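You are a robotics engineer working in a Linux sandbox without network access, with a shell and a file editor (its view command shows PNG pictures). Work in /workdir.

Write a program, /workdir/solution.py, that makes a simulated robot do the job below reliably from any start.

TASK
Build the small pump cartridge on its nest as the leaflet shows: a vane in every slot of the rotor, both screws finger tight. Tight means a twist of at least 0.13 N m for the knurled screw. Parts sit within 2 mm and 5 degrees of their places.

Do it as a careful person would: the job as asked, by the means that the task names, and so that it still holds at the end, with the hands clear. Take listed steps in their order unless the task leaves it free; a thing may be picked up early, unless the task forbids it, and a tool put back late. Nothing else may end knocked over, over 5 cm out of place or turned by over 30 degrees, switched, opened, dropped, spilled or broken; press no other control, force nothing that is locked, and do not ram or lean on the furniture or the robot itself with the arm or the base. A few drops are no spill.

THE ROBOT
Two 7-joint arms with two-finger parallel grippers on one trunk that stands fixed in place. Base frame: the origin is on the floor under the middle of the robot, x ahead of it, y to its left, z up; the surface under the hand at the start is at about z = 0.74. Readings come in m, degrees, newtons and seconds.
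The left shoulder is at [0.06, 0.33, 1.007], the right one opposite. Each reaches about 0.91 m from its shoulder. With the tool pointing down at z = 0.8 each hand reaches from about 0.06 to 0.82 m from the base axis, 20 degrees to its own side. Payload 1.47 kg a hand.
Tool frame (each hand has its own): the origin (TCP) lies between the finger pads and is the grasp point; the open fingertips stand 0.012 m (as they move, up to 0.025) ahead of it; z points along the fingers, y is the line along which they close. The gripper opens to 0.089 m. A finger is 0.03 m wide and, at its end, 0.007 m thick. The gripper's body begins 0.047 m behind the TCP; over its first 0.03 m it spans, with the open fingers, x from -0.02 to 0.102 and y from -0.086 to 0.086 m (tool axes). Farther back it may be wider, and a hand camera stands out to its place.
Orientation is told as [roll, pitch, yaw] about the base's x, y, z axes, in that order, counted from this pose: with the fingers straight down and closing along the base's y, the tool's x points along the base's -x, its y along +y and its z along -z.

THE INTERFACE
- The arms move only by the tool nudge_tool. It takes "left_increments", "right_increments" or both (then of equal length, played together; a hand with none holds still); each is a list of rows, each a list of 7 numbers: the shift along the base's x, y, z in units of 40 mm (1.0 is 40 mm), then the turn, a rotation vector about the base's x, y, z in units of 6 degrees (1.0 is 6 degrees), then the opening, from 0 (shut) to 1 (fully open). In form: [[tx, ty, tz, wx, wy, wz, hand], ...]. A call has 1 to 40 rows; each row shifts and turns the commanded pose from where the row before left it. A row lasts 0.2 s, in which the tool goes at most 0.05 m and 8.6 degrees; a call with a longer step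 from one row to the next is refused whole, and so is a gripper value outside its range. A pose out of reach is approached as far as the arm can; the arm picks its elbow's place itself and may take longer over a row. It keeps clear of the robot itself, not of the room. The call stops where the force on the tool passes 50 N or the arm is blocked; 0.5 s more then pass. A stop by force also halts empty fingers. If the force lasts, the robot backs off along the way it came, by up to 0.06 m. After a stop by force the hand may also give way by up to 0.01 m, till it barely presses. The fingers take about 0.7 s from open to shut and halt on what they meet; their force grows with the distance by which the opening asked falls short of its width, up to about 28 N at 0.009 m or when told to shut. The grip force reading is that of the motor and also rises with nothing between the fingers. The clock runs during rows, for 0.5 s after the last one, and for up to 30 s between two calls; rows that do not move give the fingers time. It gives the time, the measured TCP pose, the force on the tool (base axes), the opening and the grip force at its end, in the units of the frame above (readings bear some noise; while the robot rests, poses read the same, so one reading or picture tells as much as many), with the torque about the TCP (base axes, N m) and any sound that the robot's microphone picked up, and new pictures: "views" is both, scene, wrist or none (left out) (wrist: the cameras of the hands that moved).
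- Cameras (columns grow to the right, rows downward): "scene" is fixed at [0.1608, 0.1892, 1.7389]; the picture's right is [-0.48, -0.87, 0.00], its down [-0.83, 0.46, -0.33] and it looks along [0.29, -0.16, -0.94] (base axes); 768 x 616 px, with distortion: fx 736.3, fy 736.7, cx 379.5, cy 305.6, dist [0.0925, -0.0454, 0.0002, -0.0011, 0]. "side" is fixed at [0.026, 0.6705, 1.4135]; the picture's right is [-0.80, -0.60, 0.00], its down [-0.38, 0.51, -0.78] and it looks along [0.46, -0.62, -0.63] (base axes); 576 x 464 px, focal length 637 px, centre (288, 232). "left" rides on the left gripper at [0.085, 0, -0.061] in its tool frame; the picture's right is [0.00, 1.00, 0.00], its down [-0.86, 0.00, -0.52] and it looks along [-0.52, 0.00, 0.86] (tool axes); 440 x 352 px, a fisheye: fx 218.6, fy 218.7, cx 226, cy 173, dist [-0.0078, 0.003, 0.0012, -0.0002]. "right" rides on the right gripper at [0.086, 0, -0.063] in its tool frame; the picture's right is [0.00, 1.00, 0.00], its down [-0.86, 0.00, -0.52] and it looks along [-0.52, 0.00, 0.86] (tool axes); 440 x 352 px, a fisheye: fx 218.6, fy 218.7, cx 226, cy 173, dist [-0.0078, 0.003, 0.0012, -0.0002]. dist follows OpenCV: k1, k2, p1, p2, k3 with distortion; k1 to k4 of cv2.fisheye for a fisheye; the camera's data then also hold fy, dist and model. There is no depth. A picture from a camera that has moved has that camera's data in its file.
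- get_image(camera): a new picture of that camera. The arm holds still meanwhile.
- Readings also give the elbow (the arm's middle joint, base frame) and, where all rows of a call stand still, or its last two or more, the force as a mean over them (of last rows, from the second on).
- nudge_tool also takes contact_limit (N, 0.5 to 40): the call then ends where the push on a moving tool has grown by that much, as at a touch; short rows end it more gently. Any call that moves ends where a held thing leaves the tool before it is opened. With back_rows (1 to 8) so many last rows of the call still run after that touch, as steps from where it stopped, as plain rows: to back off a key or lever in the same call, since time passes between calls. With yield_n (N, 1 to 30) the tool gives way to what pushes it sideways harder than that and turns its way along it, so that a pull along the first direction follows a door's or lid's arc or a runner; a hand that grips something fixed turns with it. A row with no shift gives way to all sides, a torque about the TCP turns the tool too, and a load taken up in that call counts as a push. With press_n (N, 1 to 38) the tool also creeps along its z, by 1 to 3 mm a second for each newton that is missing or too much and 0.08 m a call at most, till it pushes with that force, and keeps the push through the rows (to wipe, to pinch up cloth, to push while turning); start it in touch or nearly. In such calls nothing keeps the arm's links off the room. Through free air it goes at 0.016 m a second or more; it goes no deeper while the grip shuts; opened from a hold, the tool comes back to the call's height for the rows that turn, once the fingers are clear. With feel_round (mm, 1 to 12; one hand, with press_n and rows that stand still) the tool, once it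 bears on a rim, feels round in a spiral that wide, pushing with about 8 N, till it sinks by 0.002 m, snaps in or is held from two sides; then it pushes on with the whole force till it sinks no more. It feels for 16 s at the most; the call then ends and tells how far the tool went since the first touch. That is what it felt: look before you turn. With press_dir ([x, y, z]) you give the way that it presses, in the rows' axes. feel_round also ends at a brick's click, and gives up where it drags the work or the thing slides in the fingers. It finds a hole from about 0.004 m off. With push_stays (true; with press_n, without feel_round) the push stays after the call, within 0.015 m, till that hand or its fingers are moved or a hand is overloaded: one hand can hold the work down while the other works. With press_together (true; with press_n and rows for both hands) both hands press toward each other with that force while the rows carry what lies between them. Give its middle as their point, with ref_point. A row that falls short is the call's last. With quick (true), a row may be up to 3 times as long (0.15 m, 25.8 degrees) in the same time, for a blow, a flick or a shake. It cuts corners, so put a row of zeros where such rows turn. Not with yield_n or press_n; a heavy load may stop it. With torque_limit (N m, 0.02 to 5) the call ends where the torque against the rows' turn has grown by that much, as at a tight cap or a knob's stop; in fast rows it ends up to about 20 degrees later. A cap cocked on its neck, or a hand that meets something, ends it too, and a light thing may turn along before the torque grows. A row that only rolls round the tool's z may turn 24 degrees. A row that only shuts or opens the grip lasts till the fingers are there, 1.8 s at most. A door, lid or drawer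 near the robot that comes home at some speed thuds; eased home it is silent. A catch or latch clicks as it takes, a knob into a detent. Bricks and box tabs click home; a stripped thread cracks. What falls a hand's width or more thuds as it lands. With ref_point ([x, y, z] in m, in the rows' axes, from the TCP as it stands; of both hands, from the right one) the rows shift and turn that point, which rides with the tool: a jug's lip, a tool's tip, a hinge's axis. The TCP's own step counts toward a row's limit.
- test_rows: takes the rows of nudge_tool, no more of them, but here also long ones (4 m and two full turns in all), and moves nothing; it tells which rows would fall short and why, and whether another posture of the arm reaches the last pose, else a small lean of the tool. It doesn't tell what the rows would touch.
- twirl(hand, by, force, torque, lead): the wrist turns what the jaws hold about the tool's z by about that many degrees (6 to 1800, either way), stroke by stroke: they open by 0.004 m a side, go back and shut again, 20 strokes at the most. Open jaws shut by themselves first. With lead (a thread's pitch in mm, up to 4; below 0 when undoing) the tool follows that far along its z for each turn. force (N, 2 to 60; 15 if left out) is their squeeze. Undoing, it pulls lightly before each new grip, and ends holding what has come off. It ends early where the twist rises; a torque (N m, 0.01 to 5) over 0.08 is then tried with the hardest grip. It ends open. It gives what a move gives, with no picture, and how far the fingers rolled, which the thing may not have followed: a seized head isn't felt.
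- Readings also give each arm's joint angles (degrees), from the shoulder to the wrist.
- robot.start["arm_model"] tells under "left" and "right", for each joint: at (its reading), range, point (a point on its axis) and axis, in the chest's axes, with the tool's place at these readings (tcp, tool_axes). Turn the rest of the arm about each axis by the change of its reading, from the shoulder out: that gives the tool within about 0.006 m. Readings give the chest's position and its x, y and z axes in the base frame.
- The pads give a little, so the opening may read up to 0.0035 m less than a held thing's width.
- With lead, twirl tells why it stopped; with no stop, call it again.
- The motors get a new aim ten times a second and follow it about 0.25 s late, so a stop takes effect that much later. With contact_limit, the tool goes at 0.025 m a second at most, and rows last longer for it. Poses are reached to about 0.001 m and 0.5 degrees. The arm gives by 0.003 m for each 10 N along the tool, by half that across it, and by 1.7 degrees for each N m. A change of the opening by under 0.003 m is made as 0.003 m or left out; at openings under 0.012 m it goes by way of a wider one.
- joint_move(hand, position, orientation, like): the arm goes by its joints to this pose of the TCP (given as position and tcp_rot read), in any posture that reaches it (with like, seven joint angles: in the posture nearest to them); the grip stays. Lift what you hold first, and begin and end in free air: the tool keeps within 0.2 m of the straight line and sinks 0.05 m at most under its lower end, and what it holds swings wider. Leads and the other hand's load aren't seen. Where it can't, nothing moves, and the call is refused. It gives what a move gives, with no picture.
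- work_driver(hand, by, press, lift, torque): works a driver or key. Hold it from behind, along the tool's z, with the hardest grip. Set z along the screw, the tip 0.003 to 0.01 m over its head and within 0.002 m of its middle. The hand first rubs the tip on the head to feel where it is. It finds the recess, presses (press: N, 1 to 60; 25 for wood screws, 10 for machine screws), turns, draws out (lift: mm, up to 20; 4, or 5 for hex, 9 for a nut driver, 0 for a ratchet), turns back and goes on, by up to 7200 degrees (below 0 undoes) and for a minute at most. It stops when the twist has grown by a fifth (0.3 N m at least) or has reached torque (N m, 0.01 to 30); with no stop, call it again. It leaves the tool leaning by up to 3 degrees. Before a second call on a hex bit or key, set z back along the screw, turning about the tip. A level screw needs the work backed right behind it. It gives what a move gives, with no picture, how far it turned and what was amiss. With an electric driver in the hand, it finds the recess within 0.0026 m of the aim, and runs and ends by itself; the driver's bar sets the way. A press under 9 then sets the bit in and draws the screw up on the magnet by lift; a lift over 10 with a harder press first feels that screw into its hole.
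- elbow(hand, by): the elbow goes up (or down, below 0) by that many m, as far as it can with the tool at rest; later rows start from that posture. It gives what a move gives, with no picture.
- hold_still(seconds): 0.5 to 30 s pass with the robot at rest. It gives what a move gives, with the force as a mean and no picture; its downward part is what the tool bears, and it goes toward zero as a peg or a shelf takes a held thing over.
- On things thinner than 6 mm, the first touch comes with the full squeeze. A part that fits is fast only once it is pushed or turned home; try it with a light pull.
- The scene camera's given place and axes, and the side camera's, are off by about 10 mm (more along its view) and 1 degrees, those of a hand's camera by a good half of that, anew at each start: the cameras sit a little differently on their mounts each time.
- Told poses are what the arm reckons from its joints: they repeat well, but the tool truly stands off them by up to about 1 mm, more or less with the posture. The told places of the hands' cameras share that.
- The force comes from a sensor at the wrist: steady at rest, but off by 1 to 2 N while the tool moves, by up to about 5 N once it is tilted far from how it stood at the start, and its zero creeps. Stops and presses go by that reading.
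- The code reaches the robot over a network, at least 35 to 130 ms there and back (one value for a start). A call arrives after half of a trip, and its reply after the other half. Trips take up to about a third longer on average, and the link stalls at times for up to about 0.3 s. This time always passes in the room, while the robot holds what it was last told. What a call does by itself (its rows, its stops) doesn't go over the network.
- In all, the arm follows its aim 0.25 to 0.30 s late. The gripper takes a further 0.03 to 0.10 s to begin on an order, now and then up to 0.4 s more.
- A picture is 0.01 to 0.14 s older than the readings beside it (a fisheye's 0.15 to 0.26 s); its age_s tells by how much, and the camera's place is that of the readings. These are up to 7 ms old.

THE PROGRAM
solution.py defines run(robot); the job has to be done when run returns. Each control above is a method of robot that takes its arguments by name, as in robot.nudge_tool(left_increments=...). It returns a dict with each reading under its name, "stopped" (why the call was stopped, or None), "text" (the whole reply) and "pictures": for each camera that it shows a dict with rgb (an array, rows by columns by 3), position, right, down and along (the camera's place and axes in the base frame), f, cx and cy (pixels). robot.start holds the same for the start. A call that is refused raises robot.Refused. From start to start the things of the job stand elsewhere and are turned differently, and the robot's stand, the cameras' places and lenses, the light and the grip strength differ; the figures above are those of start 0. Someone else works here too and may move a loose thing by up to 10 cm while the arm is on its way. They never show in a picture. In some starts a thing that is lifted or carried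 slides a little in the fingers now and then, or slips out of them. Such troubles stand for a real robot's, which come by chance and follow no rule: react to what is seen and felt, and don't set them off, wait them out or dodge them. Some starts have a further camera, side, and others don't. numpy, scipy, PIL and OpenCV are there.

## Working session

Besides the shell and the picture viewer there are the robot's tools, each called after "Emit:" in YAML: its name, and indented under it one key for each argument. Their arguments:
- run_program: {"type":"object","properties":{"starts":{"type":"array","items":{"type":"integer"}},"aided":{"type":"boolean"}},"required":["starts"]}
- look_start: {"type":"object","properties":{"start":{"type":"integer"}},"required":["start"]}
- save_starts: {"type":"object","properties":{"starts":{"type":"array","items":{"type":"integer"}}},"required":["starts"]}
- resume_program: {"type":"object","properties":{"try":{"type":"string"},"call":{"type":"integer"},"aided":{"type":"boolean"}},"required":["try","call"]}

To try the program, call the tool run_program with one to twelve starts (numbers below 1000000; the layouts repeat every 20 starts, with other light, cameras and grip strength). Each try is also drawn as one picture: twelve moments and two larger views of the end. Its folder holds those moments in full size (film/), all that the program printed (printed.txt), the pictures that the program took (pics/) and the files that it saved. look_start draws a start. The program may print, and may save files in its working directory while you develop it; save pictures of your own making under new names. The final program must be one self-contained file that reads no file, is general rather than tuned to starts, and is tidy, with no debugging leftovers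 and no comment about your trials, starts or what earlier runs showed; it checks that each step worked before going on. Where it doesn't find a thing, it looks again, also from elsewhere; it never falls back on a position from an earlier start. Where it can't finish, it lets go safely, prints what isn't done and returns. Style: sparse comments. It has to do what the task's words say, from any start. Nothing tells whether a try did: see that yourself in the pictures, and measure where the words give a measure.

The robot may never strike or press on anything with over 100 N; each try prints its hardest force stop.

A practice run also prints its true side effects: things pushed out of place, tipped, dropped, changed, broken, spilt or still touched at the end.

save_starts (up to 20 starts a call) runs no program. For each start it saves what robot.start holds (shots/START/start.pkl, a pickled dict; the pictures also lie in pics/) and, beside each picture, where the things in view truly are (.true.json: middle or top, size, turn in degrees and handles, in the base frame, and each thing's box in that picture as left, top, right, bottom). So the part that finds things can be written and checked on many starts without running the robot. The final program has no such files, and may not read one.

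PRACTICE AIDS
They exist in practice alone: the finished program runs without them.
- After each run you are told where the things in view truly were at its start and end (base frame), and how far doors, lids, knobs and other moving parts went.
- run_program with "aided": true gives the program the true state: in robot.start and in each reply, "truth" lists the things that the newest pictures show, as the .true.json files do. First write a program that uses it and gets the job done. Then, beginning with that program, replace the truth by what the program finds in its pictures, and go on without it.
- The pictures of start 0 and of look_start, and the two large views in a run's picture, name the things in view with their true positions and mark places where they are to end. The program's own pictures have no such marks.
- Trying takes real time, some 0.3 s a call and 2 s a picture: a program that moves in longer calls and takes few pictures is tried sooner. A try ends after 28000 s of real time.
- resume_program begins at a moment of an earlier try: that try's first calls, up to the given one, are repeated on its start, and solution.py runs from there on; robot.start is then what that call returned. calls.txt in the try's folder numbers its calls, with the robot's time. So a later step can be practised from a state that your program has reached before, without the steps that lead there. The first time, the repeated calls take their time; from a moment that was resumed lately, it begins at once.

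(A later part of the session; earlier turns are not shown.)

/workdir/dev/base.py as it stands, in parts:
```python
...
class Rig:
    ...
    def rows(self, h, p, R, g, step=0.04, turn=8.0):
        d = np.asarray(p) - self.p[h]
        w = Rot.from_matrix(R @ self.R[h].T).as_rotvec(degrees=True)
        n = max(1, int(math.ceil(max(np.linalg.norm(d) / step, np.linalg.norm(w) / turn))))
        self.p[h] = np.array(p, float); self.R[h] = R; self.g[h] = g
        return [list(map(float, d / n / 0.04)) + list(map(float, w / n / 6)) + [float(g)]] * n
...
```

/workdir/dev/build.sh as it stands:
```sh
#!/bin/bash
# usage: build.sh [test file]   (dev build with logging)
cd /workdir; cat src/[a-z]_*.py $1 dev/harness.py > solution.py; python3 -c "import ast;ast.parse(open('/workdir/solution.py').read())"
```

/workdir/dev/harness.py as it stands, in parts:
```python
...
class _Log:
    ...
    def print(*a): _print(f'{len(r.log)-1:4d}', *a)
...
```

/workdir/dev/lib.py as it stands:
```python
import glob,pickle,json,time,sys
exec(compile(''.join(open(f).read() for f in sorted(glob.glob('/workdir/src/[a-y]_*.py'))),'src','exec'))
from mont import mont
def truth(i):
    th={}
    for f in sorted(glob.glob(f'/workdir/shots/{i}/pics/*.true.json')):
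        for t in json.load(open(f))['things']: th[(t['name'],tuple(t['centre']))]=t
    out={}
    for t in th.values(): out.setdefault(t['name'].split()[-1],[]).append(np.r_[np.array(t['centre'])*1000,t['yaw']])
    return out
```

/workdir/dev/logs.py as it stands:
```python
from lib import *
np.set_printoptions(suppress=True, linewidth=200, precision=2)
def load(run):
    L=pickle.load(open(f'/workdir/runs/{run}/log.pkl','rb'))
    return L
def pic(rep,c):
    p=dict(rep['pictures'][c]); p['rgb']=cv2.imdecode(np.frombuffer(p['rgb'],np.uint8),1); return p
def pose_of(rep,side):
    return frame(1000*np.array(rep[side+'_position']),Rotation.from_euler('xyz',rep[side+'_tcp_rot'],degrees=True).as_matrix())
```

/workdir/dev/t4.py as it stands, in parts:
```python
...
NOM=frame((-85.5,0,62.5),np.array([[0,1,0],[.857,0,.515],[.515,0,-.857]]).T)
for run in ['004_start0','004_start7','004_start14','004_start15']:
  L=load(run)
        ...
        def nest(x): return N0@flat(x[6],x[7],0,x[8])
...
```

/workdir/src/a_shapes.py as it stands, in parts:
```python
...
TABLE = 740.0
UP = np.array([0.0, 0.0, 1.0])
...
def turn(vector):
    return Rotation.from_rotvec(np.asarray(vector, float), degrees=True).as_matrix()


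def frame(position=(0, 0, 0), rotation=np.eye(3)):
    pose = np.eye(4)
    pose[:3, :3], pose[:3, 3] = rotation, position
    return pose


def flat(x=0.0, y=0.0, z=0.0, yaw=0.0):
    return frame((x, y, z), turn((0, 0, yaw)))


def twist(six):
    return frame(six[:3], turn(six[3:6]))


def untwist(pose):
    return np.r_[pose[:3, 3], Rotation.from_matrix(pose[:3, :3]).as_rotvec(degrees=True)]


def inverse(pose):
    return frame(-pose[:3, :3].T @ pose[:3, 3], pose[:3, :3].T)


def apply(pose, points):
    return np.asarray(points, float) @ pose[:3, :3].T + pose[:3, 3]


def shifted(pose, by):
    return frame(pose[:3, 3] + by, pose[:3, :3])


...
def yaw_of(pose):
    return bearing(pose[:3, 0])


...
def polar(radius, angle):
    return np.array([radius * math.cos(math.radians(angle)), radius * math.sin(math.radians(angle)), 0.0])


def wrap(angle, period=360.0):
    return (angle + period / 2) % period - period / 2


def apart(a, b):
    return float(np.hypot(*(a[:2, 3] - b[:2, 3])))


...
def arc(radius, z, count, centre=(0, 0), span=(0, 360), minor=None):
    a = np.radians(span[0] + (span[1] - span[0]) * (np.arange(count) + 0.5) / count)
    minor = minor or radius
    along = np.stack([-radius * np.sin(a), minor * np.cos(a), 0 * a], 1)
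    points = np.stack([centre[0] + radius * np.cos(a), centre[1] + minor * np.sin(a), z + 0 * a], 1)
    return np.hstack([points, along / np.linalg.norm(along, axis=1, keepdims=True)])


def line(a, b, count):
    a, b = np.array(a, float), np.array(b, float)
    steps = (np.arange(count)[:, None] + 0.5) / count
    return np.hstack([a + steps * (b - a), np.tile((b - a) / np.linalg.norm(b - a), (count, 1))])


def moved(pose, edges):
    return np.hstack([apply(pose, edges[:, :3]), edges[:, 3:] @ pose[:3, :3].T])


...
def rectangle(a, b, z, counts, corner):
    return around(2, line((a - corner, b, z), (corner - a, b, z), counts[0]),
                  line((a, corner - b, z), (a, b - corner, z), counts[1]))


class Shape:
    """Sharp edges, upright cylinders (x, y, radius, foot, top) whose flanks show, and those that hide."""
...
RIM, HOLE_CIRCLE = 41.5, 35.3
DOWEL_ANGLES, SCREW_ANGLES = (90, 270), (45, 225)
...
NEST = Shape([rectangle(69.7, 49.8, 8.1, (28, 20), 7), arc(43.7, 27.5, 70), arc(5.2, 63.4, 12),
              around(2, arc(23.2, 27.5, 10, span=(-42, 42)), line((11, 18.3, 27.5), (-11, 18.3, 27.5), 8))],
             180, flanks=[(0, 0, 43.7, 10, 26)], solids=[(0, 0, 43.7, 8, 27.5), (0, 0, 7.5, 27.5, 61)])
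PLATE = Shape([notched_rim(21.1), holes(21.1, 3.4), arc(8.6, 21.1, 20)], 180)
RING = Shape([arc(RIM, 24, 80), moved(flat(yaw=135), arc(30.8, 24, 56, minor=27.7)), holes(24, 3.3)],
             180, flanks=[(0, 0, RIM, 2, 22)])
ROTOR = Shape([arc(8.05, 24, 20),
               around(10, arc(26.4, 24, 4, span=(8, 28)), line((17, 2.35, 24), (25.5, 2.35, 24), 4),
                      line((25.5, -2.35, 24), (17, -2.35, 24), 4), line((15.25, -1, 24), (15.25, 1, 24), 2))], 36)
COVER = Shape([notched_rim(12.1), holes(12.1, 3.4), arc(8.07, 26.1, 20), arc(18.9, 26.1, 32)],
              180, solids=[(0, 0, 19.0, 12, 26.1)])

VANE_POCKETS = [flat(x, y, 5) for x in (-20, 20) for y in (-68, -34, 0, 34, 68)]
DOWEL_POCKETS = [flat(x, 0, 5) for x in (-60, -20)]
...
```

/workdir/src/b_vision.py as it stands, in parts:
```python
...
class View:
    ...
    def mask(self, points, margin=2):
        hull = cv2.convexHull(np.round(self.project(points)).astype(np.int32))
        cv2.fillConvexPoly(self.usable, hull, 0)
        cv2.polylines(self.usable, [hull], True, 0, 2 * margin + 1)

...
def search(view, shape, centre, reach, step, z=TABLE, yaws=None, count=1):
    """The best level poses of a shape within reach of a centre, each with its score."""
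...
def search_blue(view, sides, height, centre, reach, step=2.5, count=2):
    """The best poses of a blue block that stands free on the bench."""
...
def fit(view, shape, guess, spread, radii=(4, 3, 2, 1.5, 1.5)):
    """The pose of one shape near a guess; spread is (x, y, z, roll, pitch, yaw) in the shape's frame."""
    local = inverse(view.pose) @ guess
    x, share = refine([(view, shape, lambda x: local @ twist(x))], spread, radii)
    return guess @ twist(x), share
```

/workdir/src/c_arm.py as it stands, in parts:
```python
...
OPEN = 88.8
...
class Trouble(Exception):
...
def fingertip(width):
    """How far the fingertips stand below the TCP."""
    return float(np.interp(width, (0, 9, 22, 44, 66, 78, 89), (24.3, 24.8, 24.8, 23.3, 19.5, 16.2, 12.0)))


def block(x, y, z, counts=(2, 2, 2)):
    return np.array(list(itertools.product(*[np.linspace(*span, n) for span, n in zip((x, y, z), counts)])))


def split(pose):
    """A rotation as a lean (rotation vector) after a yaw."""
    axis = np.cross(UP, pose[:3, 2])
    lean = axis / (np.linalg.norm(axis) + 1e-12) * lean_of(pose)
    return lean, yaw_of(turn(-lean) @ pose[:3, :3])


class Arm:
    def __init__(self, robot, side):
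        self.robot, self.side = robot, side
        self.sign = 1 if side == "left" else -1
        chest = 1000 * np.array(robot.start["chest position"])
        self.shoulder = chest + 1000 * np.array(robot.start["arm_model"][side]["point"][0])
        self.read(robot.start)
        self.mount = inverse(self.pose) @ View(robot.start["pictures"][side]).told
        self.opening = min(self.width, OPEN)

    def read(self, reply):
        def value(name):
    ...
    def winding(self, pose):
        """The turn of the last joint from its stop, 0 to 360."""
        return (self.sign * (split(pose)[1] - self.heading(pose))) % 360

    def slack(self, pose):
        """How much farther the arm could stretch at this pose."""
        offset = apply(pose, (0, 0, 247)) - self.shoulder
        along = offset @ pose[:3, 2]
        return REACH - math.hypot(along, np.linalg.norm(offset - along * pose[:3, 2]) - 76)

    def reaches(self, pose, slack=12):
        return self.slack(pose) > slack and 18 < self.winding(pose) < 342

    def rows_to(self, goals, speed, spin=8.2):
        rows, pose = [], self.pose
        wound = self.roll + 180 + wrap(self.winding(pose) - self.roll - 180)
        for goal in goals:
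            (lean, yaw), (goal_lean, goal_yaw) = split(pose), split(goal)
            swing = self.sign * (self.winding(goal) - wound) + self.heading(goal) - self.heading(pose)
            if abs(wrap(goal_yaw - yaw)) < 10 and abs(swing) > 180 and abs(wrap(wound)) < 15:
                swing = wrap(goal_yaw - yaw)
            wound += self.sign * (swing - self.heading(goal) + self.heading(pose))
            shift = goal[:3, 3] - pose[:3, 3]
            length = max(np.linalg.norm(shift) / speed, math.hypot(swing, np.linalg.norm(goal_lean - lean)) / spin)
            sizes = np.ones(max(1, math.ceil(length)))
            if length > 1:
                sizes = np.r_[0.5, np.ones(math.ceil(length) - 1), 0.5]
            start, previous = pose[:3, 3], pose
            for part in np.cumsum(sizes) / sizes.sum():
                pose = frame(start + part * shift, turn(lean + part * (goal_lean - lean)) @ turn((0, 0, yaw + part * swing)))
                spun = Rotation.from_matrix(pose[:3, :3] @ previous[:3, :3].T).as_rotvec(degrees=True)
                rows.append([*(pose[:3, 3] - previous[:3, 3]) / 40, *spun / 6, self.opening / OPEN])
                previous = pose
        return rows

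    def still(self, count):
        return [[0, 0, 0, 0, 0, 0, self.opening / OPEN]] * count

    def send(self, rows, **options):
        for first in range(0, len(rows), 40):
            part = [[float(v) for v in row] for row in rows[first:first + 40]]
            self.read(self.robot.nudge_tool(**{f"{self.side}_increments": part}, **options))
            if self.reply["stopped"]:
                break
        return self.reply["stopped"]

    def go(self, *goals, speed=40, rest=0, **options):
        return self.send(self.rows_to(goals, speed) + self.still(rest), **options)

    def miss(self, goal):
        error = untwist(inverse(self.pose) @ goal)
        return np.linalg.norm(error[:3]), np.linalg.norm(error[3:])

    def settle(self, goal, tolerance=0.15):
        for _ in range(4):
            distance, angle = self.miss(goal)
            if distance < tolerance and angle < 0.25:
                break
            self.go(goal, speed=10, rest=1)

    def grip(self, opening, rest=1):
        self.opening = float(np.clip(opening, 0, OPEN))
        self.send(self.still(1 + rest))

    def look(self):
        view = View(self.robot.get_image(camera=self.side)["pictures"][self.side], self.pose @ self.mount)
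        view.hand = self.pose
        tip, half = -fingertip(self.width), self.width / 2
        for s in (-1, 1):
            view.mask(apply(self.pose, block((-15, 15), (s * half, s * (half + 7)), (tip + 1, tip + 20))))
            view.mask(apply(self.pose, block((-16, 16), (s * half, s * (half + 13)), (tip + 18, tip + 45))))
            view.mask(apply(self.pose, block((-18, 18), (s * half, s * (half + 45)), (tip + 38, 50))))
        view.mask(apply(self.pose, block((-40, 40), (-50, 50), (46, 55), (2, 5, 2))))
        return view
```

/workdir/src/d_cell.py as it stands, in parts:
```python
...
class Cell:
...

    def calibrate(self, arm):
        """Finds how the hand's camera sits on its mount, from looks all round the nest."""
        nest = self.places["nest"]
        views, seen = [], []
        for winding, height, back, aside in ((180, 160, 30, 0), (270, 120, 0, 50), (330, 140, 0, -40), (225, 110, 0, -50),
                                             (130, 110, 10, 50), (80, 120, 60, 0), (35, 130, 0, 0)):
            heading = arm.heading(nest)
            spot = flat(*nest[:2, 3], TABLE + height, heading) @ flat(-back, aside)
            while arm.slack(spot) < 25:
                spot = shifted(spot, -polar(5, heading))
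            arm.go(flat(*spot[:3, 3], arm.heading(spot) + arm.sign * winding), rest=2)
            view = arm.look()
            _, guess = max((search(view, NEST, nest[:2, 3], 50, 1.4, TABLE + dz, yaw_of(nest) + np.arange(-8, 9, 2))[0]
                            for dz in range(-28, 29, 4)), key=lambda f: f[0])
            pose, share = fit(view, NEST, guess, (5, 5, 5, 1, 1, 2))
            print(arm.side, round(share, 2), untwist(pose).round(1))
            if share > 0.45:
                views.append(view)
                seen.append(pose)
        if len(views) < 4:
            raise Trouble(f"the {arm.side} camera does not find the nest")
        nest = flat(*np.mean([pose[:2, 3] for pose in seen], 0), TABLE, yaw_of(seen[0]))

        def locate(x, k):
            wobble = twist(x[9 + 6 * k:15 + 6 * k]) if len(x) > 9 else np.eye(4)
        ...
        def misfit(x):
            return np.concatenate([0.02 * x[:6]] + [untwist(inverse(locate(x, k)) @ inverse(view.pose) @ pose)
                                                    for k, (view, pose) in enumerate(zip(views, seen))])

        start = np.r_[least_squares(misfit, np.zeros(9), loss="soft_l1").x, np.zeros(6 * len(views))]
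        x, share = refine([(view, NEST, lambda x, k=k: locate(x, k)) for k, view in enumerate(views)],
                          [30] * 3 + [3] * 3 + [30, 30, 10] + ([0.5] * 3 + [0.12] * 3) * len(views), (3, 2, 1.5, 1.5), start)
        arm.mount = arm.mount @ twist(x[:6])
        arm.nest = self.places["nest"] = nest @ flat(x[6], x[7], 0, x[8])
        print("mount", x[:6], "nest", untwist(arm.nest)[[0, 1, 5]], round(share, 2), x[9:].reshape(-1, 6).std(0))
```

View /workdir/v/a.png

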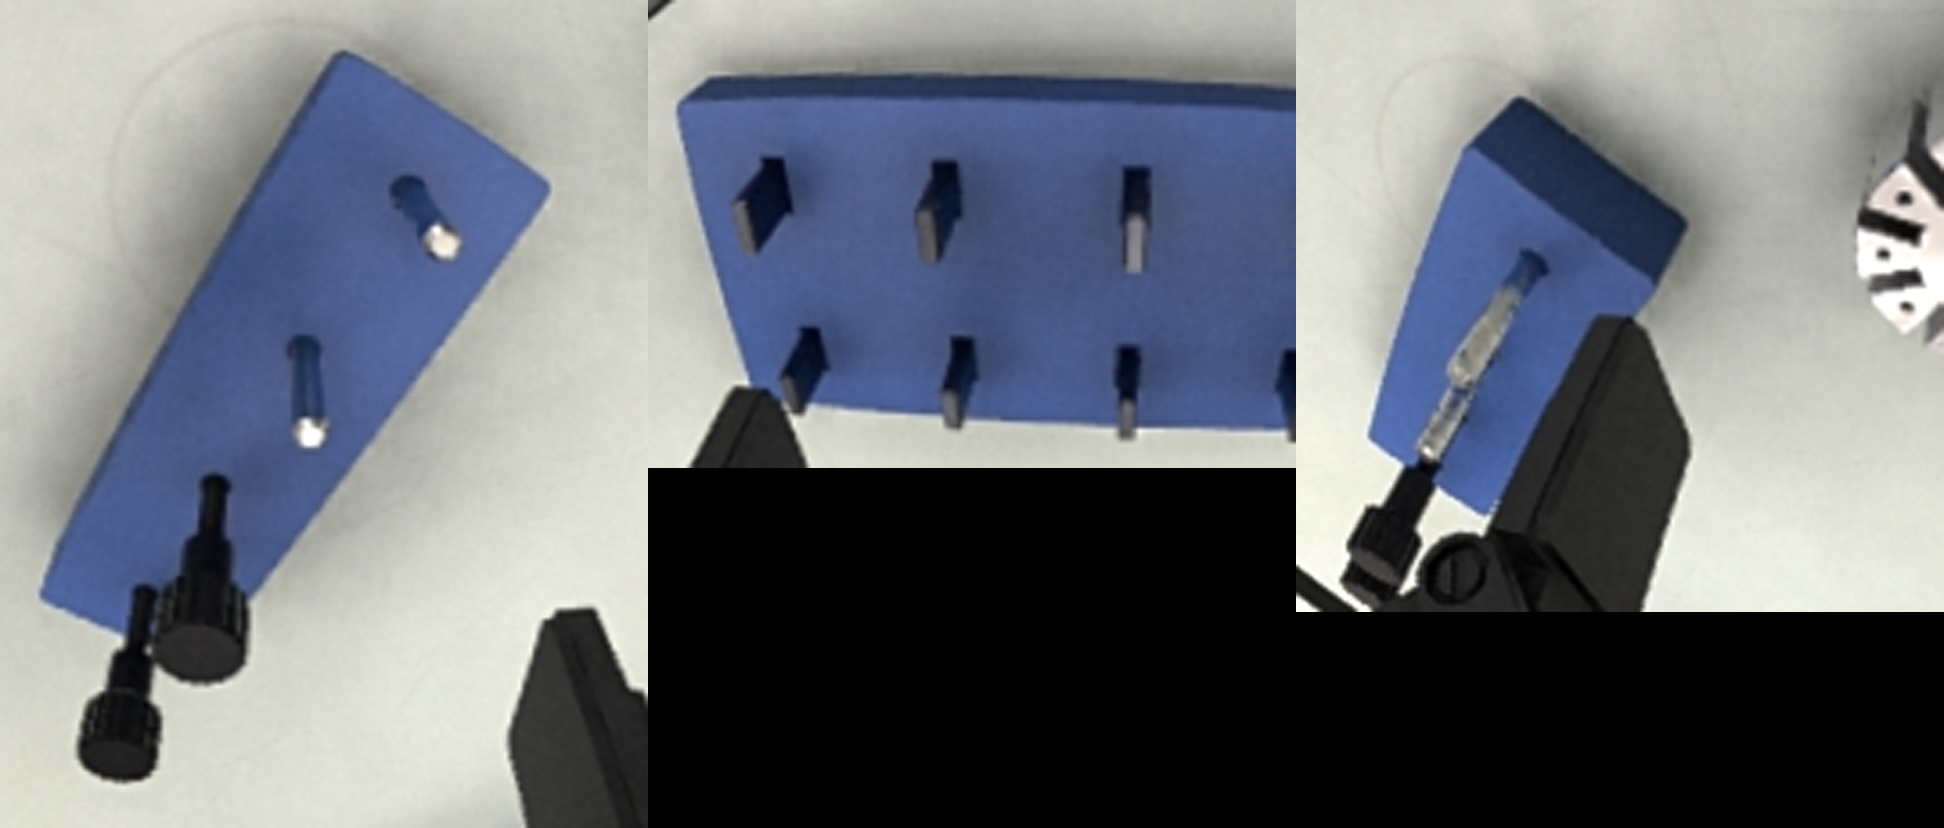

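```bash
cd /workdir; python3 - <<'E'
p='src/a_shapes.py'; s=open(p).read()
s=s[:s.index('VANE_POCKETS =')]+'''VANE = Shape([rectangle(5.2, 1.7, 23.8, (8, 3), 0.5)], 180)
VANE_HELD = Shape([line((x, y, 1), (x, y, 23), 14) for x in (-5.5,) for y in (-2, 2)]
                  + [line((-5.5, -1.5, z), (-5.5, 1.5, z), 4) for z in (0.3, 23.8)], 180)
DOWEL = Shape([arc(2.4, 53, 12)], 1, flanks=[(0, 0, 3, 20, 52)])
SCREW = Shape([arc(9.0, 70.7, 24)], 1, flanks=[(0, 0, 9.2, 54, 69), (0, 0, 5.75, 39, 52), (0, 0, 2.9, 19, 37)],
              solids=[(0, 0, 9.0, 53, 70), (0, 0, 5.6, 38, 53)])

VANE_POCKETS = [flat(x, y, 5) for x in (-20, 20) for y in (-68, -34, 0, 34, 68)]
DOWEL_POCKETS = [flat(x, 0, 5) for x in (-60, -20)]
SCREW_POCKETS = [flat(x, 0, 5) for x in (20, 60)]
VANE_TRAY = Shape([rectangle(38.1, 88, 12.8, (14, 34), 4)], 180)
PIN_TRAY = Shape([rectangle(78, 24.9, 22.6, (32, 10), 4)], 180)
'''
open(p,'w').write(s)

p='src/c_arm.py'; s=open(p).read()
s=s.replace('''        self.opening = min(self.width, OPEN)
''','''        self.opening = min(self.width, OPEN)
        self.aim, self.readings = self.pose, 1
''')
s=s.replace("rows, pose = [], self.pose","rows, pose = [], self.aim")
s=s.replace("18 < self.winding(pose) < 342","20 < self.winding(pose) < 335")
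s=s[:s.index('    def send')]+'''    def send(self, rows, **options):
        """Plays rows and keeps track of the commanded pose, round which the joints' steps scatter the true one."""
        for first in range(0, len(rows), 40):
            part = [[float(v) for v in row] for row in rows[first:first + 40]]
            self.read(self.robot.nudge_tool(**{f"{self.side}_increments": part}, **options))
            for row in np.array(part):
                self.aim = frame(self.aim[:3, 3] + 40 * row[:3], turn(6 * row[3:6]) @ self.aim[:3, :3])
            distance, angle = self.miss(self.aim)
            if self.reply["stopped"] or distance > 2.5 or angle > 1.2 or "press_n" in options:
                self.aim, self.readings = self.pose, 1
            elif np.abs(np.array(part)[:, :6]).sum() > 0.05:
                self.readings = min(self.readings + 1, 5)
                self.aim = self.aim @ twist(untwist(inverse(self.aim) @ self.pose) / self.readings)
            if self.reply["stopped"]:
                break
        return self.reply["stopped"]

    def go(self, *goals, speed=40, rest=0, **options):
        return self.send(self.rows_to(goals, speed) + self.still(rest), **options)

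    def miss(self, goal):
        error = untwist(inverse(self.pose) @ goal)
        return np.linalg.norm(error[:3]), np.linalg.norm(error[3:])

    def settle(self, goal, tolerance=0.35):
        """Tries aims close to the goal until the hand stands over it."""
        nudge = np.zeros(3)
        for attempt in range(6):
            error = (goal[:3, 3] - self.pose[:3, 3]) * (1, 1, 0)
            if np.linalg.norm(error) < tolerance + 0.04 * attempt:
                break
            nudge = 0.6 * (nudge + error)
            self.go(shifted(goal, nudge + UP * 0.4 * (attempt % 3)), speed=10, rest=1)

    def grip(self, opening, rest=1):
        self.opening = float(np.clip(opening, 0, OPEN))
        self.send(self.still(1 + rest))

    def look(self):
        view = View(self.robot.get_image(camera=self.side)["pictures"][self.side], self.pose @ self.mount)
        view.hand = self.pose
        for box in hand_boxes(self.width):
            view.mask(apply(self.pose, block(*box)), 1)
        view.mask(apply(self.pose, block((-40, 40), (-50, 50), (46, 55), (2, 5, 2))))
        return view
'''
s=s.replace('''def split(pose):''','''def hand_boxes(width, tip=None):
    tip, half = -(tip or fingertip(width)), width / 2
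    return [((-x, x), (s * half, s * (half + y)), z) for s in (-1, 1)
            for x, y, z in ((15, 7, (tip, tip + 20)), (16, 13, (tip + 17, tip + 45)), (18, 43, (tip + 38, 50)))]


def hand_points(width, opening):
    """The underside of a hand that shuts from an opening to a width."""
    boxes = hand_boxes(width)[::3] + hand_boxes(opening) + [((-106, -60), (-22, 22), (44, 0)), ((-60, 40), (-48, 48), (47, 0))]
    points = []
    for x, y, z in boxes:
        step = 3 if z[0] < 0 else 7
        points.append(block(x, y, z, [int(abs(b - a) / step) + 2 for a, b in (x, y)] + [1]))
    return np.vstack(points)


def split(pose):''')
open(p,'w').write(s)

p='src/d_cell.py'; old=open(p).read()
calib=old[old.index('    def calibrate'):].replace('nest = self.places["nest"]\n','nest = self.nest.pose\n',1).replace('arm.nest = self.places["nest"] =','self.nest.local =').replace('untwist(arm.nest)','untwist(self.nest.pose)').replace('''            print(arm.side, round(share, 2), untwist(pose).round(1))\n''','')
s='''

# ---------------------------------------------------------------- the things on the bench

class Kind:
    """bodies are upright rounded boxes (half x, half y, radius, top). A part is gripped across width, at one of
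    the closing directions, with the fingertips at height tip; entry is where it first meets the work, over its seat."""

    def __init__(self, name, shape, bodies, width=0, opening=0, tip=0, closings=(), offsets=(0,), entry=0):
        self.name, self.shape, self.bodies = name, shape, bodies
        self.width, self.opening, self.tip, self.closings, self.offsets = width, opening, tip, closings, offsets
        self.entry, self.height = entry, max(body[3] for body in bodies)


ANY = range(0, 180, 10)
KINDS = {kind.name: kind for kind in (
    Kind("nest", NEST, [(63, 43, 7, 13), (0, 0, 43.7, 27.5), (0, 0, 7.5, 63.4)]),
    Kind("vane tray", VANE_TRAY, [(38, 88, 0, 12.8)]),
    Kind("pin tray", PIN_TRAY, [(78, 25, 0, 22.6)]),
    Kind("plate", PLATE, [(0, 0, RIM, 21.1)], 83, OPEN, 11.5, range(30, 151, 10), entry=45),
    Kind("dowel", DOWEL, [(0, 0, 3, 53)], 6, 18, 36, ANY, entry=12),
    Kind("ring", RING, [(0, 0, RIM, 24)], 83, OPEN, 5, ANY, entry=41),
    Kind("rotor", ROTOR, [(0, 0, 26.5, 24)], 53, 65, 17, range(0, 180, 36), entry=24),
    Kind("vane", VANE, [(5.5, 2, 0, 24)], 4, 14, 17, (90,), (-7.5, 0, 7.5), entry=24),
    Kind("cover", COVER, [(0, 0, RIM, 12.1), (0, 0, 18.9, 26.1)], 37.8, 50, 14.1, ANY, entry=17),
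    Kind("screw", SCREW, [(0, 0, 9.3, 70.7)], 18.5, 30, 56, ANY, entry=36))}
PLATE_TOP, RING_TOP = 39.5, 63.5
VANE_CIRCLE = 21.3


class Thing:
    def __init__(self, name, local=np.eye(4), parent=None):
        self.kind, self.name, self.local, self.parent = KINDS[name], name, local, parent

    @property
    def pose(self):
        return self.local if self.parent is None else self.parent.pose @ self.local

    def put(self, pose, parent=None):
        self.local, self.parent = pose if parent is None else inverse(parent.pose) @ pose, parent

    def posts(self):
        pose = self.pose
        return [(*pose[:2, 3], math.radians(yaw_of(pose)), x, y, radius, pose[2, 3] + top)
                for x, y, radius, top in self.kind.bodies]


def gaps(points, posts):
    """For every point and post: how far the point is beside the post, and how far above it."""
    dx, dy = (points[:, None, i] - posts[:, i] for i in (0, 1))
    c, s = np.cos(posts[:, 2]), np.sin(posts[:, 2])
    u, v = np.abs(c * dx + s * dy) - posts[:, 3], np.abs(c * dy - s * dx) - posts[:, 4]
    return np.hypot(np.maximum(u, 0), np.maximum(v, 0)) - posts[:, 5], points[:, None, 2] - posts[:, 6]


def clearance(points, posts):
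    """The least gap; heights count threefold, since they are better known."""
    near = np.hypot(*(posts[:, :2] - points[:, :2].mean(0)).T) < 130 + posts[:, 3:6].sum(1)
    beside, above = gaps(points, posts[near & (posts[:, 6] > points[:, 2].min() - 5)])
    return min(np.maximum(beside, 3 * above).min(initial=20), 3 * (points[:, 2].min() - TABLE))


def grasp_pose(kind, yaw, offset, tilt, lift=0.0):
    return (flat(0, 0, kind.tip + lift, yaw) @ frame((offset, 0, 0), turn((0, tilt, 0)))
            @ flat(z=fingertip(kind.width)))


# ---------------------------------------------------------------- the cell

TRAYS = {"vane tray": ((38, 88), 13), "pin tray": ((78, 25), 23)}
BENCH_CENTRE, BENCH_REACH = (570, 70), (280, 500)


class Cell:
    def __init__(self, robot):
        self.robot = robot
        self.arms = [Arm(robot, "left"), Arm(robot, "right")]
        self.large = [Thing(name) for name in ("nest", "plate", "ring", "rotor", "cover", "vane tray", "pin tray")]
        self.nest, self.plate, self.ring, self.rotor, self.cover, self.vane_tray, self.pin_tray = self.large
        self.vanes = [Thing("vane", pocket, self.vane_tray) for pocket in VANE_POCKETS]
        self.dowels = [Thing("dowel", pocket, self.pin_tray) for pocket in DOWEL_POCKETS]
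        self.screws = [Thing("screw", pocket, self.pin_tray) for pocket in SCREW_POCKETS]
        self.things = self.large + self.vanes + self.dowels + self.screws
        self.active, self.calibrated = None, []

    def posts(self, *without):
        return np.array([post for thing in self.things if thing not in without and thing.parent not in self.arms
                         for post in thing.posts()])

    def park(self, arm):
        spot = flat(arm.shoulder[0] + 190, arm.shoulder[1] + arm.sign * 290, 1000, 180)
        arm.go(shifted(arm.aim, UP * max(0, 930 - arm.pose[2, 3])), spot)
        if arm is self.active:
            self.active = None

    def use(self, arm):
        if self.active not in (None, arm):
            self.park(self.active)
        self.active = arm
        if arm not in self.calibrated:
            self.calibrate(arm)
            self.calibrated.append(arm)

    def travel(self, arm, goal, load=None):
        """Up, across just clear of everything, and down."""
        points = hand_points(arm.width, max(arm.width, arm.opening))[::3]
        if load:
            radius = sum(load.kind.bodies[0][:3])
            points = np.vstack([points] + [apply(load.local, arc(r * radius, 0, 16)[:, :3]) for r in (0.3, 0.65, 1)])
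        posts, pose, height = self.posts(), arm.aim, min(arm.aim[2, 3], goal[2, 3])
        for row in np.array(arm.rows_to([goal], 12)):
            pose = frame(pose[:3, 3] + 40 * row[:3], turn(6 * row[3:6]) @ pose[:3, :3])
            beside, above = gaps(apply(pose, points), posts)
            height = max(height, pose[2, 3] + 10 - above[beside < 22].min(initial=1e3))
        first, last = (shifted(p, UP * max(0, height - p[2, 3])) for p in (arm.aim, goal))
        stopped = arm.go(first, last, goal, speed=25 if load else 40, rest=2)
        if not stopped and max(arm.miss(goal)) > 2:
            stopped = arm.go(goal, speed=20, rest=2)
        if stopped or max(arm.miss(goal)) > 2.5:
            raise Trouble(f"the {arm.side} hand did not get there {arm.miss(goal)}")

    def survey(self):
        view = View(self.robot.get_image(camera="scene")["pictures"]["scene"])
        options = [search_blue(view, *TRAYS[thing.name], BENCH_CENTRE, BENCH_REACH) if thing.name in TRAYS
                   else search(view, thing.kind.shape, BENCH_CENTRE, BENCH_REACH, 1.6, count=4) for thing in self.large]
        best = max((choice for choice in itertools.product(*options)
                    if all(apart(a[1], b[1]) > 45 for a, b in itertools.combinations(choice, 2))),
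                   key=lambda choice: sum(score for score, _ in choice))
        for thing, (_, pose) in zip(self.large, best):
            thing.put(pose)
        print([(t.name, round(s, 2), p[:2, 3].round().tolist(), round(yaw_of(p))) for t, (s, p) in zip(self.large, best)])

'''+calib.replace('''        self.nest.local = nest @ flat(x[6], x[7], 0, x[8])
''','''        nest = nest @ flat(x[6], x[7], 0, x[8])
        if not self.calibrated:
            correction = (nest[:3, 3] - self.nest.pose[:3, 3])
            for thing in self.large:
                thing.put(shifted(thing.pose, correction))
        self.nest.put(nest)
''')+'''
    def plan(self, part, seats):
        """The best arm, grasp and seat (in the nest's frame) for a part."""
        kind, posts = part.kind, self.posts(part)
        points = hand_points(kind.width, kind.opening)
        wall = max(thing.pose[0, 3] for thing in self.large) + 50
        short = UP * max(0, kind.tip - kind.height + 8 + 24 * 0) * 0
        best = (math.inf, None)
        for tilt, closing, half, offset in itertools.product((0, 6, -6, 12, -12, 18, -18, 25, -25), kind.closings,
                                                             (90, -90), kind.offsets):
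            if abs(tilt) > best[0]:
                break
            grasp = grasp_pose(kind, closing + half, offset, tilt, 8 * math.sin(math.radians(abs(tilt))))
            pick = part.pose @ grasp
            arms = [arm for arm in self.arms if arm.reaches(pick) and arm.reaches(shifted(pick, UP * 80), 4)]
            if not arms:
                continue
            at_pick = apply(pick, points)
            room = clearance(at_pick, posts)
            if room < 1:
                continue
            cost = abs(tilt) + 40 / room + 0.2 * abs(offset)
            cost += 0.3 * max(0, (at_pick[:, 0] - 0.45 * (at_pick[:, 2] - TABLE)).max() - wall)
            for seat in seats:
                place = self.nest.pose @ seat @ grasp
                if part.name in ("rotor", "vane"):
                    place = shifted(place, UP * (kind.height - kind.tip + 2 + 7 * math.sin(math.radians(abs(tilt)))))
                able = [arm for arm in arms if arm.reaches(place) and arm.reaches(shifted(place, UP * 60), 4)]
                if not able or cost > best[0]:
                    continue
                space = clearance(apply(place, points), posts)
                for arm in able if space > 1 else ():
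                    total = (cost + 20 / space + 60 / min(arm.slack(pick), arm.slack(place)) + 2 * (arm is not self.active)
                             + abs(arm.winding(pick) - arm.winding(place)) / 120)
                    if total < best[0]:
                        best = (total, (arm, grasp, seat))
                        note = (arm.side, round(total, 1), closing + half, offset, tilt, round(room, 1), round(space, 1), round(arm.winding(pick)), round(arm.winding(place)))
        if best[1] is None:
            raise Trouble(f"no hand can bring the {part.name} to its place")
        print("plan", part.name, note)
        return best[1]

    def spot(self, view, part):
        """Finds a part, or the tray that holds it, near where it was."""
        thing = part.parent or part
        score, guess = search(view, thing.kind.shape, thing.pose[:2, 3], 40, 1.0)[0]
        period = thing.kind.shape.period
        guess = flat(*guess[:3, 3], yaw_of(thing.pose) + wrap(yaw_of(guess) - yaw_of(thing.pose), period))
        pose, share = fit(view, thing.kind.shape, guess, (3, 3, 0.05, 0.02, 0.02, 3))
        print("spot", thing.name, round(score, 2), round(share, 2), untwist(inverse(thing.pose) @ pose))
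        if share < 0.45:
            raise Trouble(f"the {thing.name} is not there")
        thing.put(pose)
        if part is not thing:
            pose, share = fit(view, part.kind.shape, part.pose, (1, 1, 0.05, 0.02, 0.02, 2), (2, 1.5, 1.5))
            print("spot", part.name, round(share, 2), untwist(inverse(part.pose) @ pose))
            part.put(pose, thing)

    def pick(self, part, seats):
        kind = part.kind
        for _ in range(4):
            arm, grasp, seat = self.plan(part, seats)
            self.use(arm)
            arm.opening = kind.opening
            before = part.pose
            self.travel(arm, shifted(part.pose @ grasp, UP * (kind.height - kind.tip + 25)))
            self.spot(arm.look(), part)
            change = untwist(inverse(before) @ part.pose)
            if np.linalg.norm(change[:3]) < 6 and abs(change[5]) < 6:
                break
        goal = part.pose @ grasp
        over = shifted(goal, UP * (kind.height - kind.tip + 5))
        arm.go(over, speed=15, rest=1)
        arm.settle(over, 0.5)
        if arm.go(goal, speed=3, contact_limit=4):
            raise Trouble(f"the fingers met something at the {part.name}")
        arm.grip(0, 2)
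        print("grip", round(arm.width, 1), arm.force, untwist(inverse(goal) @ arm.pose))
        if abs(arm.width + 1.5 - kind.width) > 3:
            raise Trouble(f"the {part.name} is not in the fingers")
        lift = 22 if part.parent else 12
        part.put(part.pose, arm)
        arm.go(shifted(arm.aim, UP * lift), speed=6, rest=2)
        print("lift", round(arm.width, 1), arm.force)
        self.in_hand(arm.look(), part)
        return arm, seat

    def in_hand(self, view, part):
        shape = VANE_HELD if part.name == "vane" else part.kind.shape
        if part.name == "vane" and part.local[0, 0] < 0:
            shape = Shape([moved(flat(yaw=180), shape.edges)], 180)
        pose, share = fit(view, shape, part.pose, (2, 2, 0.5, 1, 1, 2))
        print("held", part.name, round(share, 2), untwist(inverse(part.local) @ inverse(view.hand) @ pose), untwist(inverse(view.hand) @ pose))
        if share > 0.4 and part in self.large:
            part.local = inverse(view.hand) @ pose

    def find_nest(self, view):
        pose, share = fit(view, NEST_FOOT, self.nest.pose, (1, 1, 0.05, 0.02, 0.02, 0.3), (3, 2, 1.5))
        print("nest", round(share, 2), untwist(inverse(self.nest.pose) @ pose))
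        if share > 0.25:
            self.nest.put(pose)

    def place(self, arm, part, seat):
        kind = part.kind
        drop = kind.height - kind.tip + 1 if part.name in ("rotor", "vane") else -2.5

        def hand(height):
            return shifted(self.nest.pose @ seat, UP * height) @ inverse(part.local)

        self.travel(arm, hand(kind.entry + 8), part)
        for attempt in range(4):
            view = arm.look()
            self.in_hand(view, part)
            self.find_nest(view)
            arm.go(hand(kind.entry + 2), speed=6, rest=1)
            arm.settle(hand(kind.entry + 2))
            print("over", untwist(inverse(self.nest.pose @ seat) @ part.pose), arm.force)
            stopped = arm.go(hand(kind.entry - 3), speed=1, contact_limit=5)
            print("in", untwist(inverse(self.nest.pose @ seat) @ part.pose), arm.force)
            if not stopped:
                stopped = arm.go(hand(drop), speed=2, contact_limit=6)
            left = untwist(inverse(self.nest.pose @ seat) @ part.pose)
            print("down", left, arm.force, arm.width)
            if left[2] < max(drop, 0) + 3:
                break
            arm.look()
            arm.go(hand(kind.entry + 8), speed=6, rest=2)
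        arm.look()
        arm.grip(kind.opening, 2)
        part.local, part.parent = seat, self.nest
        arm.go(shifted(arm.aim, UP * (kind.height - kind.tip + 25)), speed=10, rest=2)
        view = arm.look()
        self.find_nest(view)
        pose, share = fit(view, kind.shape, part.pose, (1, 1, 0.05, 0.02, 0.02, 2), (3, 2, 1.5))
        print("placed", part.name, round(share, 2), untwist(inverse(part.pose) @ pose))
        if share > 0.4:
            part.put(pose, self.nest)

    def seats(self, part):
        taken = [thing.local for thing in self.things if thing.name == part.name and thing.parent is self.nest]
        if part.name == "plate":
            return [flat(0, 0, PLATE_TOP - 21.1, yaw) for yaw in (0, 180)]
        if part.name == "rotor":
            return [flat(0, 0, PLATE_TOP, yaw) for yaw in range(0, 360, 36)]
        if part.name in ("ring", "cover"):
            return [flat(*self.plate.local[:2, 3], PLATE_TOP if part.name == "ring" else RING_TOP, yaw_of(self.plate.local) + yaw) for yaw in (0, 180)]
        if part.name == "vane":
            seats = [self.rotor.local @ flat(*polar(VANE_CIRCLE, slot), slot + yaw) for slot in range(0, 360, 36) for yaw in (0, 180)]
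        else:
            base, angles, z = (self.plate, DOWEL_ANGLES, 9.1) if part.name == "dowel" else (self.cover, SCREW_ANGLES, -24)
            seats = [base.local @ flat(*polar(HOLE_CIRCLE, angle)[:2], z, yaw) for angle in angles for yaw in range(0, 360, 30)]
        return [seat for seat in seats if all(apart(seat, other) > 6 for other in taken)]

    def fit_part(self, part):
        arm, seat = self.pick(part, self.seats(part))
        self.place(arm, part, seat)
'''
open(p,'w').write(s)
p='src/a_shapes.py'; s=open(p).read()
s=s.replace('PLATE = Shape','NEST_FOOT = Shape([rectangle(69.7, 49.8, 8.1, (40, 28), 7)], 180, flanks=NEST.flanks, solids=[(0, 0, 43.7, 8, 75)])\nPLATE = Shape')
open(p,'w').write(s)
E
cat > dev/x3.py <<'E'

def run(robot):
    c = Cell(robot)
    for a in c.arms: c.park(a)
    c.survey()
    if c.pin_tray.pose[1, 0] > 0: c.pin_tray.put(c.pin_tray.pose @ flat(yaw=180))
    c.use(c.arms[0])
    for p in [c.plate, *c.dowels, c.ring, c.rotor, *c.vanes[:3], c.cover, c.screws[0]]:
        c.fit_part(p)
E
dev/build.sh dev/x3.py; cat > dev/t5.py <<'E'
from logs import *
class R: pass
for i in [0,5,14,15]:
    r=R(); r.start=pickle.load(open(f'/workdir/shots/{i}/start.pkl','rb')); c=Cell(r); t=truth(i)
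    L=load('004_start0')
    for p in c.large[1:5]: p.put(flat(*t[p.name][0][:2],740,t[p.name][0][3]))
    c.vane_tray.put(flat(*np.mean(t['vane'],0)[:2],740,t['vane'][0][3]))
    c.pin_tray.put(flat(*np.mean(t['dowel'],0)[:2],740,t['dowel'][0][3])@flat(40))
    c.nest.put(flat(*{0:(500,50),5:(650,50),14:(650,-50),15:(650,100)}[i],740,90))
    t0=time.time()
    for p in [c.plate, *c.dowels, c.ring, c.rotor, *c.vanes, c.cover, *c.screws]:
        try:
            a,g,s=c.plan(p,c.seats(p)); c.active=a; p.local,p.parent=s,c.nest
        except Trouble as e: print(e)
    print(i,time.time()-t0)
E
cd dev; python3 t5.py
```

```text
plan plate ('left', np.float64(7.4), -30, 0, 0, np.float64(20.0), np.float64(7.2), 310, 272)
plan dowel ('left', np.float64(5.0), 0, 0, 0, np.float64(20.0), np.float64(11.8), 329, 305)
plan dowel ('right', np.float64(7.3), 0, 0, 0, np.float64(14.5), np.float64(11.8), 93, 129)
plan ring ('left', np.float64(6.1), 260, 0, 0, np.float64(15.0), np.float64(20.0), 36, 22)
plan rotor ('left', np.float64(6.3), 54, 0, 0, np.float64(20.0), np.float64(6.0), 162, 176)
plan vane ('left', np.float64(6.9), 180, 0, 0, np.float64(18.0), np.float64(5.2), 211, 159)
plan vane ('left', np.float64(6.8), 180, 0, 0, np.float64(18.0), np.float64(5.2), 208, 158)
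plan vane ('left', np.float64(6.9), 180, 0, 0, np.float64(18.0), np.float64(5.2), 204, 264)
plan vane ('left', np.float64(7.0), 180, 0, 0, np.float64(18.0), np.float64(5.2), 201, 269)
plan vane ('left', np.float64(6.9), 180, 0, 0, np.float64(19.5), np.float64(5.2), 197, 120)
plan vane ('left', np.float64(7.2), 180, 0, 0, np.float64(18.0), np.float64(5.2), 209, 124)
plan vane ('left', np.float64(15.1), 180, 7.5, 0, np.float64(18.0), np.float64(1.8), 206, 194)
plan vane ('left', np.float64(15.1), 180, -7.5, 0, np.float64(18.0), np.float64(1.8), 202, 195)
plan vane ('left', np.float64(15.2), 180, 7.5, 0, np.float64(18.0), np.float64(1.8), 200, 229)
plan vane ('left', np.float64(15.5), 180, -7.5, 0, np.float64(16.2), np.float64(1.8), 196, 232)
plan cover ('left', np.float64(3.8), 260, 0, 0, np.float64(20.0), np.float64(20.0), 140, 202)
plan screw ('right', np.float64(5.8), 180, 0, 0, np.float64(17.4), np.float64(20.0), 268, 277)
plan screw ('right', np.float64(3.5), 110, 0, 0, np.float64(20.0), np.float64(20.0), 334, 324)
0 1.7369709014892578
plan plate ('left', np.float64(7.7), 180, 0, 0, np.float64(20.0), np.float64(7.2), 100, 115)
plan dowel ('right', np.float64(7.4), 20, 0, 0, np.float64(18.6), np.float64(12.3), 66, 44)
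plan dowel ('right', np.float64(14.4), 190, 0, 6, np.float64(15.2), np.float64(12.4), 253, 201)
plan ring ('left', np.float64(6.9), -70, 0, 0, np.float64(15.0), np.float64(20.0), 176, 225)
plan rotor ('left', np.float64(18.2), 54, 0, 6, np.float64(11.1), np.float64(6.0), 168, 169)
plan vane ('left', np.float64(7.8), 180, 0, 0, np.float64(18.0), np.float64(5.2), 209, 258)
plan vane ('left', np.float64(7.5), 180, 0, 0, np.float64(18.0), np.float64(5.2), 207, 261)
plan vane ('left', np.float64(7.3), 180, 0, 0, np.float64(18.0), np.float64(5.2), 204, 150)
plan vane ('left', np.float64(7.6), 180, 0, 0, np.float64(18.0), np.float64(5.2), 201, 114)
plan vane ('left', np.float64(7.5), 180, 0, 0, np.float64(19.5), np.float64(5.2), 198, 152)
plan vane ('right', np.float64(10.8), 0, 0, 0, np.float64(18.0), np.float64(5.2), 35, 121)
plan vane ('right', np.float64(16.7), 180, -7.5, 0, np.float64(18.0), np.float64(1.8), 217, 195)
plan vane ('right', np.float64(16.9), 180, -7.5, 0, np.float64(18.0), np.float64(1.8), 220, 232)
plan vane ('left', np.float64(17.9), 180, 7.5, 0, np.float64(18.0), np.float64(1.8), 200, 187)
plan vane ('left', np.float64(15.7), 180, 7.5, 0, np.float64(19.9), np.float64(1.8), 197, 223)
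plan cover ('left', np.float64(4.0), 90, 0, 0, np.float64(20.0), np.float64(20.0), 41, 25)
plan screw ('right', np.float64(8.2), 180, 0, 0, np.float64(17.4), np.float64(20.0), 259, 246)
plan screw ('right', np.float64(10.9), -70, 0, 6, np.float64(20.0), np.float64(20.0), 146, 160)
5 1.247950792312622
plan plate ('right', np.float64(26.4), 200, 0, 12, np.float64(17.6), np.float64(2.8), 200, 276)
plan dowel ('right', np.float64(5.6), 180, 0, 0, np.float64(20.0), np.float64(11.8), 312, 297)
plan dowel ('right', np.float64(6.3), 180, 0, 0, np.float64(14.5), np.float64(11.8), 310, 294)
plan ring ('left', np.float64(8.5), 90, 0, 0, np.float64(15.0), np.float64(20.0), 26, 33)
plan rotor ('right', np.float64(8.3), -18, 0, 0, np.float64(20.0), np.float64(6.0), 38, 25)
plan vane ('right', np.float64(6.9), 180, 0, 0, np.float64(18.0), np.float64(5.2), 164, 150)
plan vane ('right', np.float64(7.3), 180, 0, 0, np.float64(18.0), np.float64(5.2), 168, 114)
plan vane ('right', np.float64(7.5), 180, 0, 0, np.float64(18.0), np.float64(5.2), 172, 152)
plan vane ('right', np.float64(7.6), 180, 0, 0, np.float64(18.0), np.float64(5.2), 176, 117)
plan vane ('right', np.float64(7.4), 180, 0, 0, np.float64(19.5), np.float64(5.2), 180, 261)
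plan vane ('right', np.float64(7.8), 180, 0, 0, np.float64(18.0), np.float64(5.2), 165, 78)
plan vane ('right', np.float64(15.5), 180, -7.5, 0, np.float64(18.0), np.float64(1.8), 169, 188)
plan vane ('right', np.float64(15.8), 180, -7.5, 0, np.float64(18.0), np.float64(1.8), 172, 224)
plan vane ('right', np.float64(15.9), 180, 7.5, 0, np.float64(18.0), np.float64(1.8), 176, 187)
plan vane ('right', np.float64(15.8), 180, 7.5, 0, np.float64(20.0), np.float64(1.8), 180, 223)
plan cover ('right', np.float64(5.0), -90, 0, 0, np.float64(20.0), np.float64(20.0), 183, 205)
plan screw ('right', np.float64(4.2), 180, 0, 0, np.float64(17.4), np.float64(20.0), 307, 298)
plan screw ('right', np.float64(4.3), -70, 0, 0, np.float64(20.0), np.float64(20.0), 194, 183)
14 0.9456970691680908
plan plate ('left', np.float64(7.5), 120, 0, 0, np.float64(20.0), np.float64(7.2), 236, 231)
plan dowel ('right', np.float64(21.1), -20, 0, 12, np.float64(15.4), np.float64(14.2), 167, 208)
plan dowel ('right', np.float64(22.7), 260, 0, 12, np.float64(8.1), np.float64(11.0), 246, 195)
plan ring ('left', np.float64(7.5), 120, 0, 0, np.float64(15.0), np.float64(20.0), 304, 231)
plan rotor ('left', np.float64(6.1), -90, 0, 0, np.float64(20.0), np.float64(6.0), 222, 237)
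plan vane ('left', np.float64(7.1), 0, 0, 0, np.float64(18.0), np.float64(5.2), 36, 77)
plan vane ('left', np.float64(7.2), 180, 0, 0, np.float64(18.0), np.float64(5.2), 214, 253)
plan vane ('left', np.float64(7.2), 180, 0, 0, np.float64(18.0), np.float64(5.2), 211, 146)
plan vane ('left', np.float64(7.4), 180, 0, 0, np.float64(18.0), np.float64(5.2), 208, 290)
plan vane ('left', np.float64(7.3), 180, 0, 0, np.float64(19.5), np.float64(5.2), 205, 148)
plan vane ('left', np.float64(7.8), 0, 0, 0, np.float64(18.0), np.float64(5.2), 34, 113)
plan vane ('left', np.float64(15.5), 180, 7.5, 0, np.float64(18.0), np.float64(1.8), 212, 219)
plan vane ('left', np.float64(15.4), 180, -7.5, 0, np.float64(18.0), np.float64(1.8), 209, 220)
plan vane ('left', np.float64(15.4), 180, -7.5, 0, np.float64(18.0), np.float64(1.8), 206, 183)
plan vane ('left', np.float64(15.4), 180, 7.5, 0, np.float64(20.0), np.float64(1.8), 204, 183)
plan cover ('left', np.float64(4.9), 90, 0, 0, np.float64(20.0), np.float64(20.0), 39, 21)
plan screw ('right', np.float64(14.7), 0, 0, 6, np.float64(17.4), np.float64(20.0), 143, 189)
plan screw ('right', np.float64(17.2), -30, 0, 12, np.float64(20.0), np.float64(13.3), 171, 183)
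15 1.010979175567627
```

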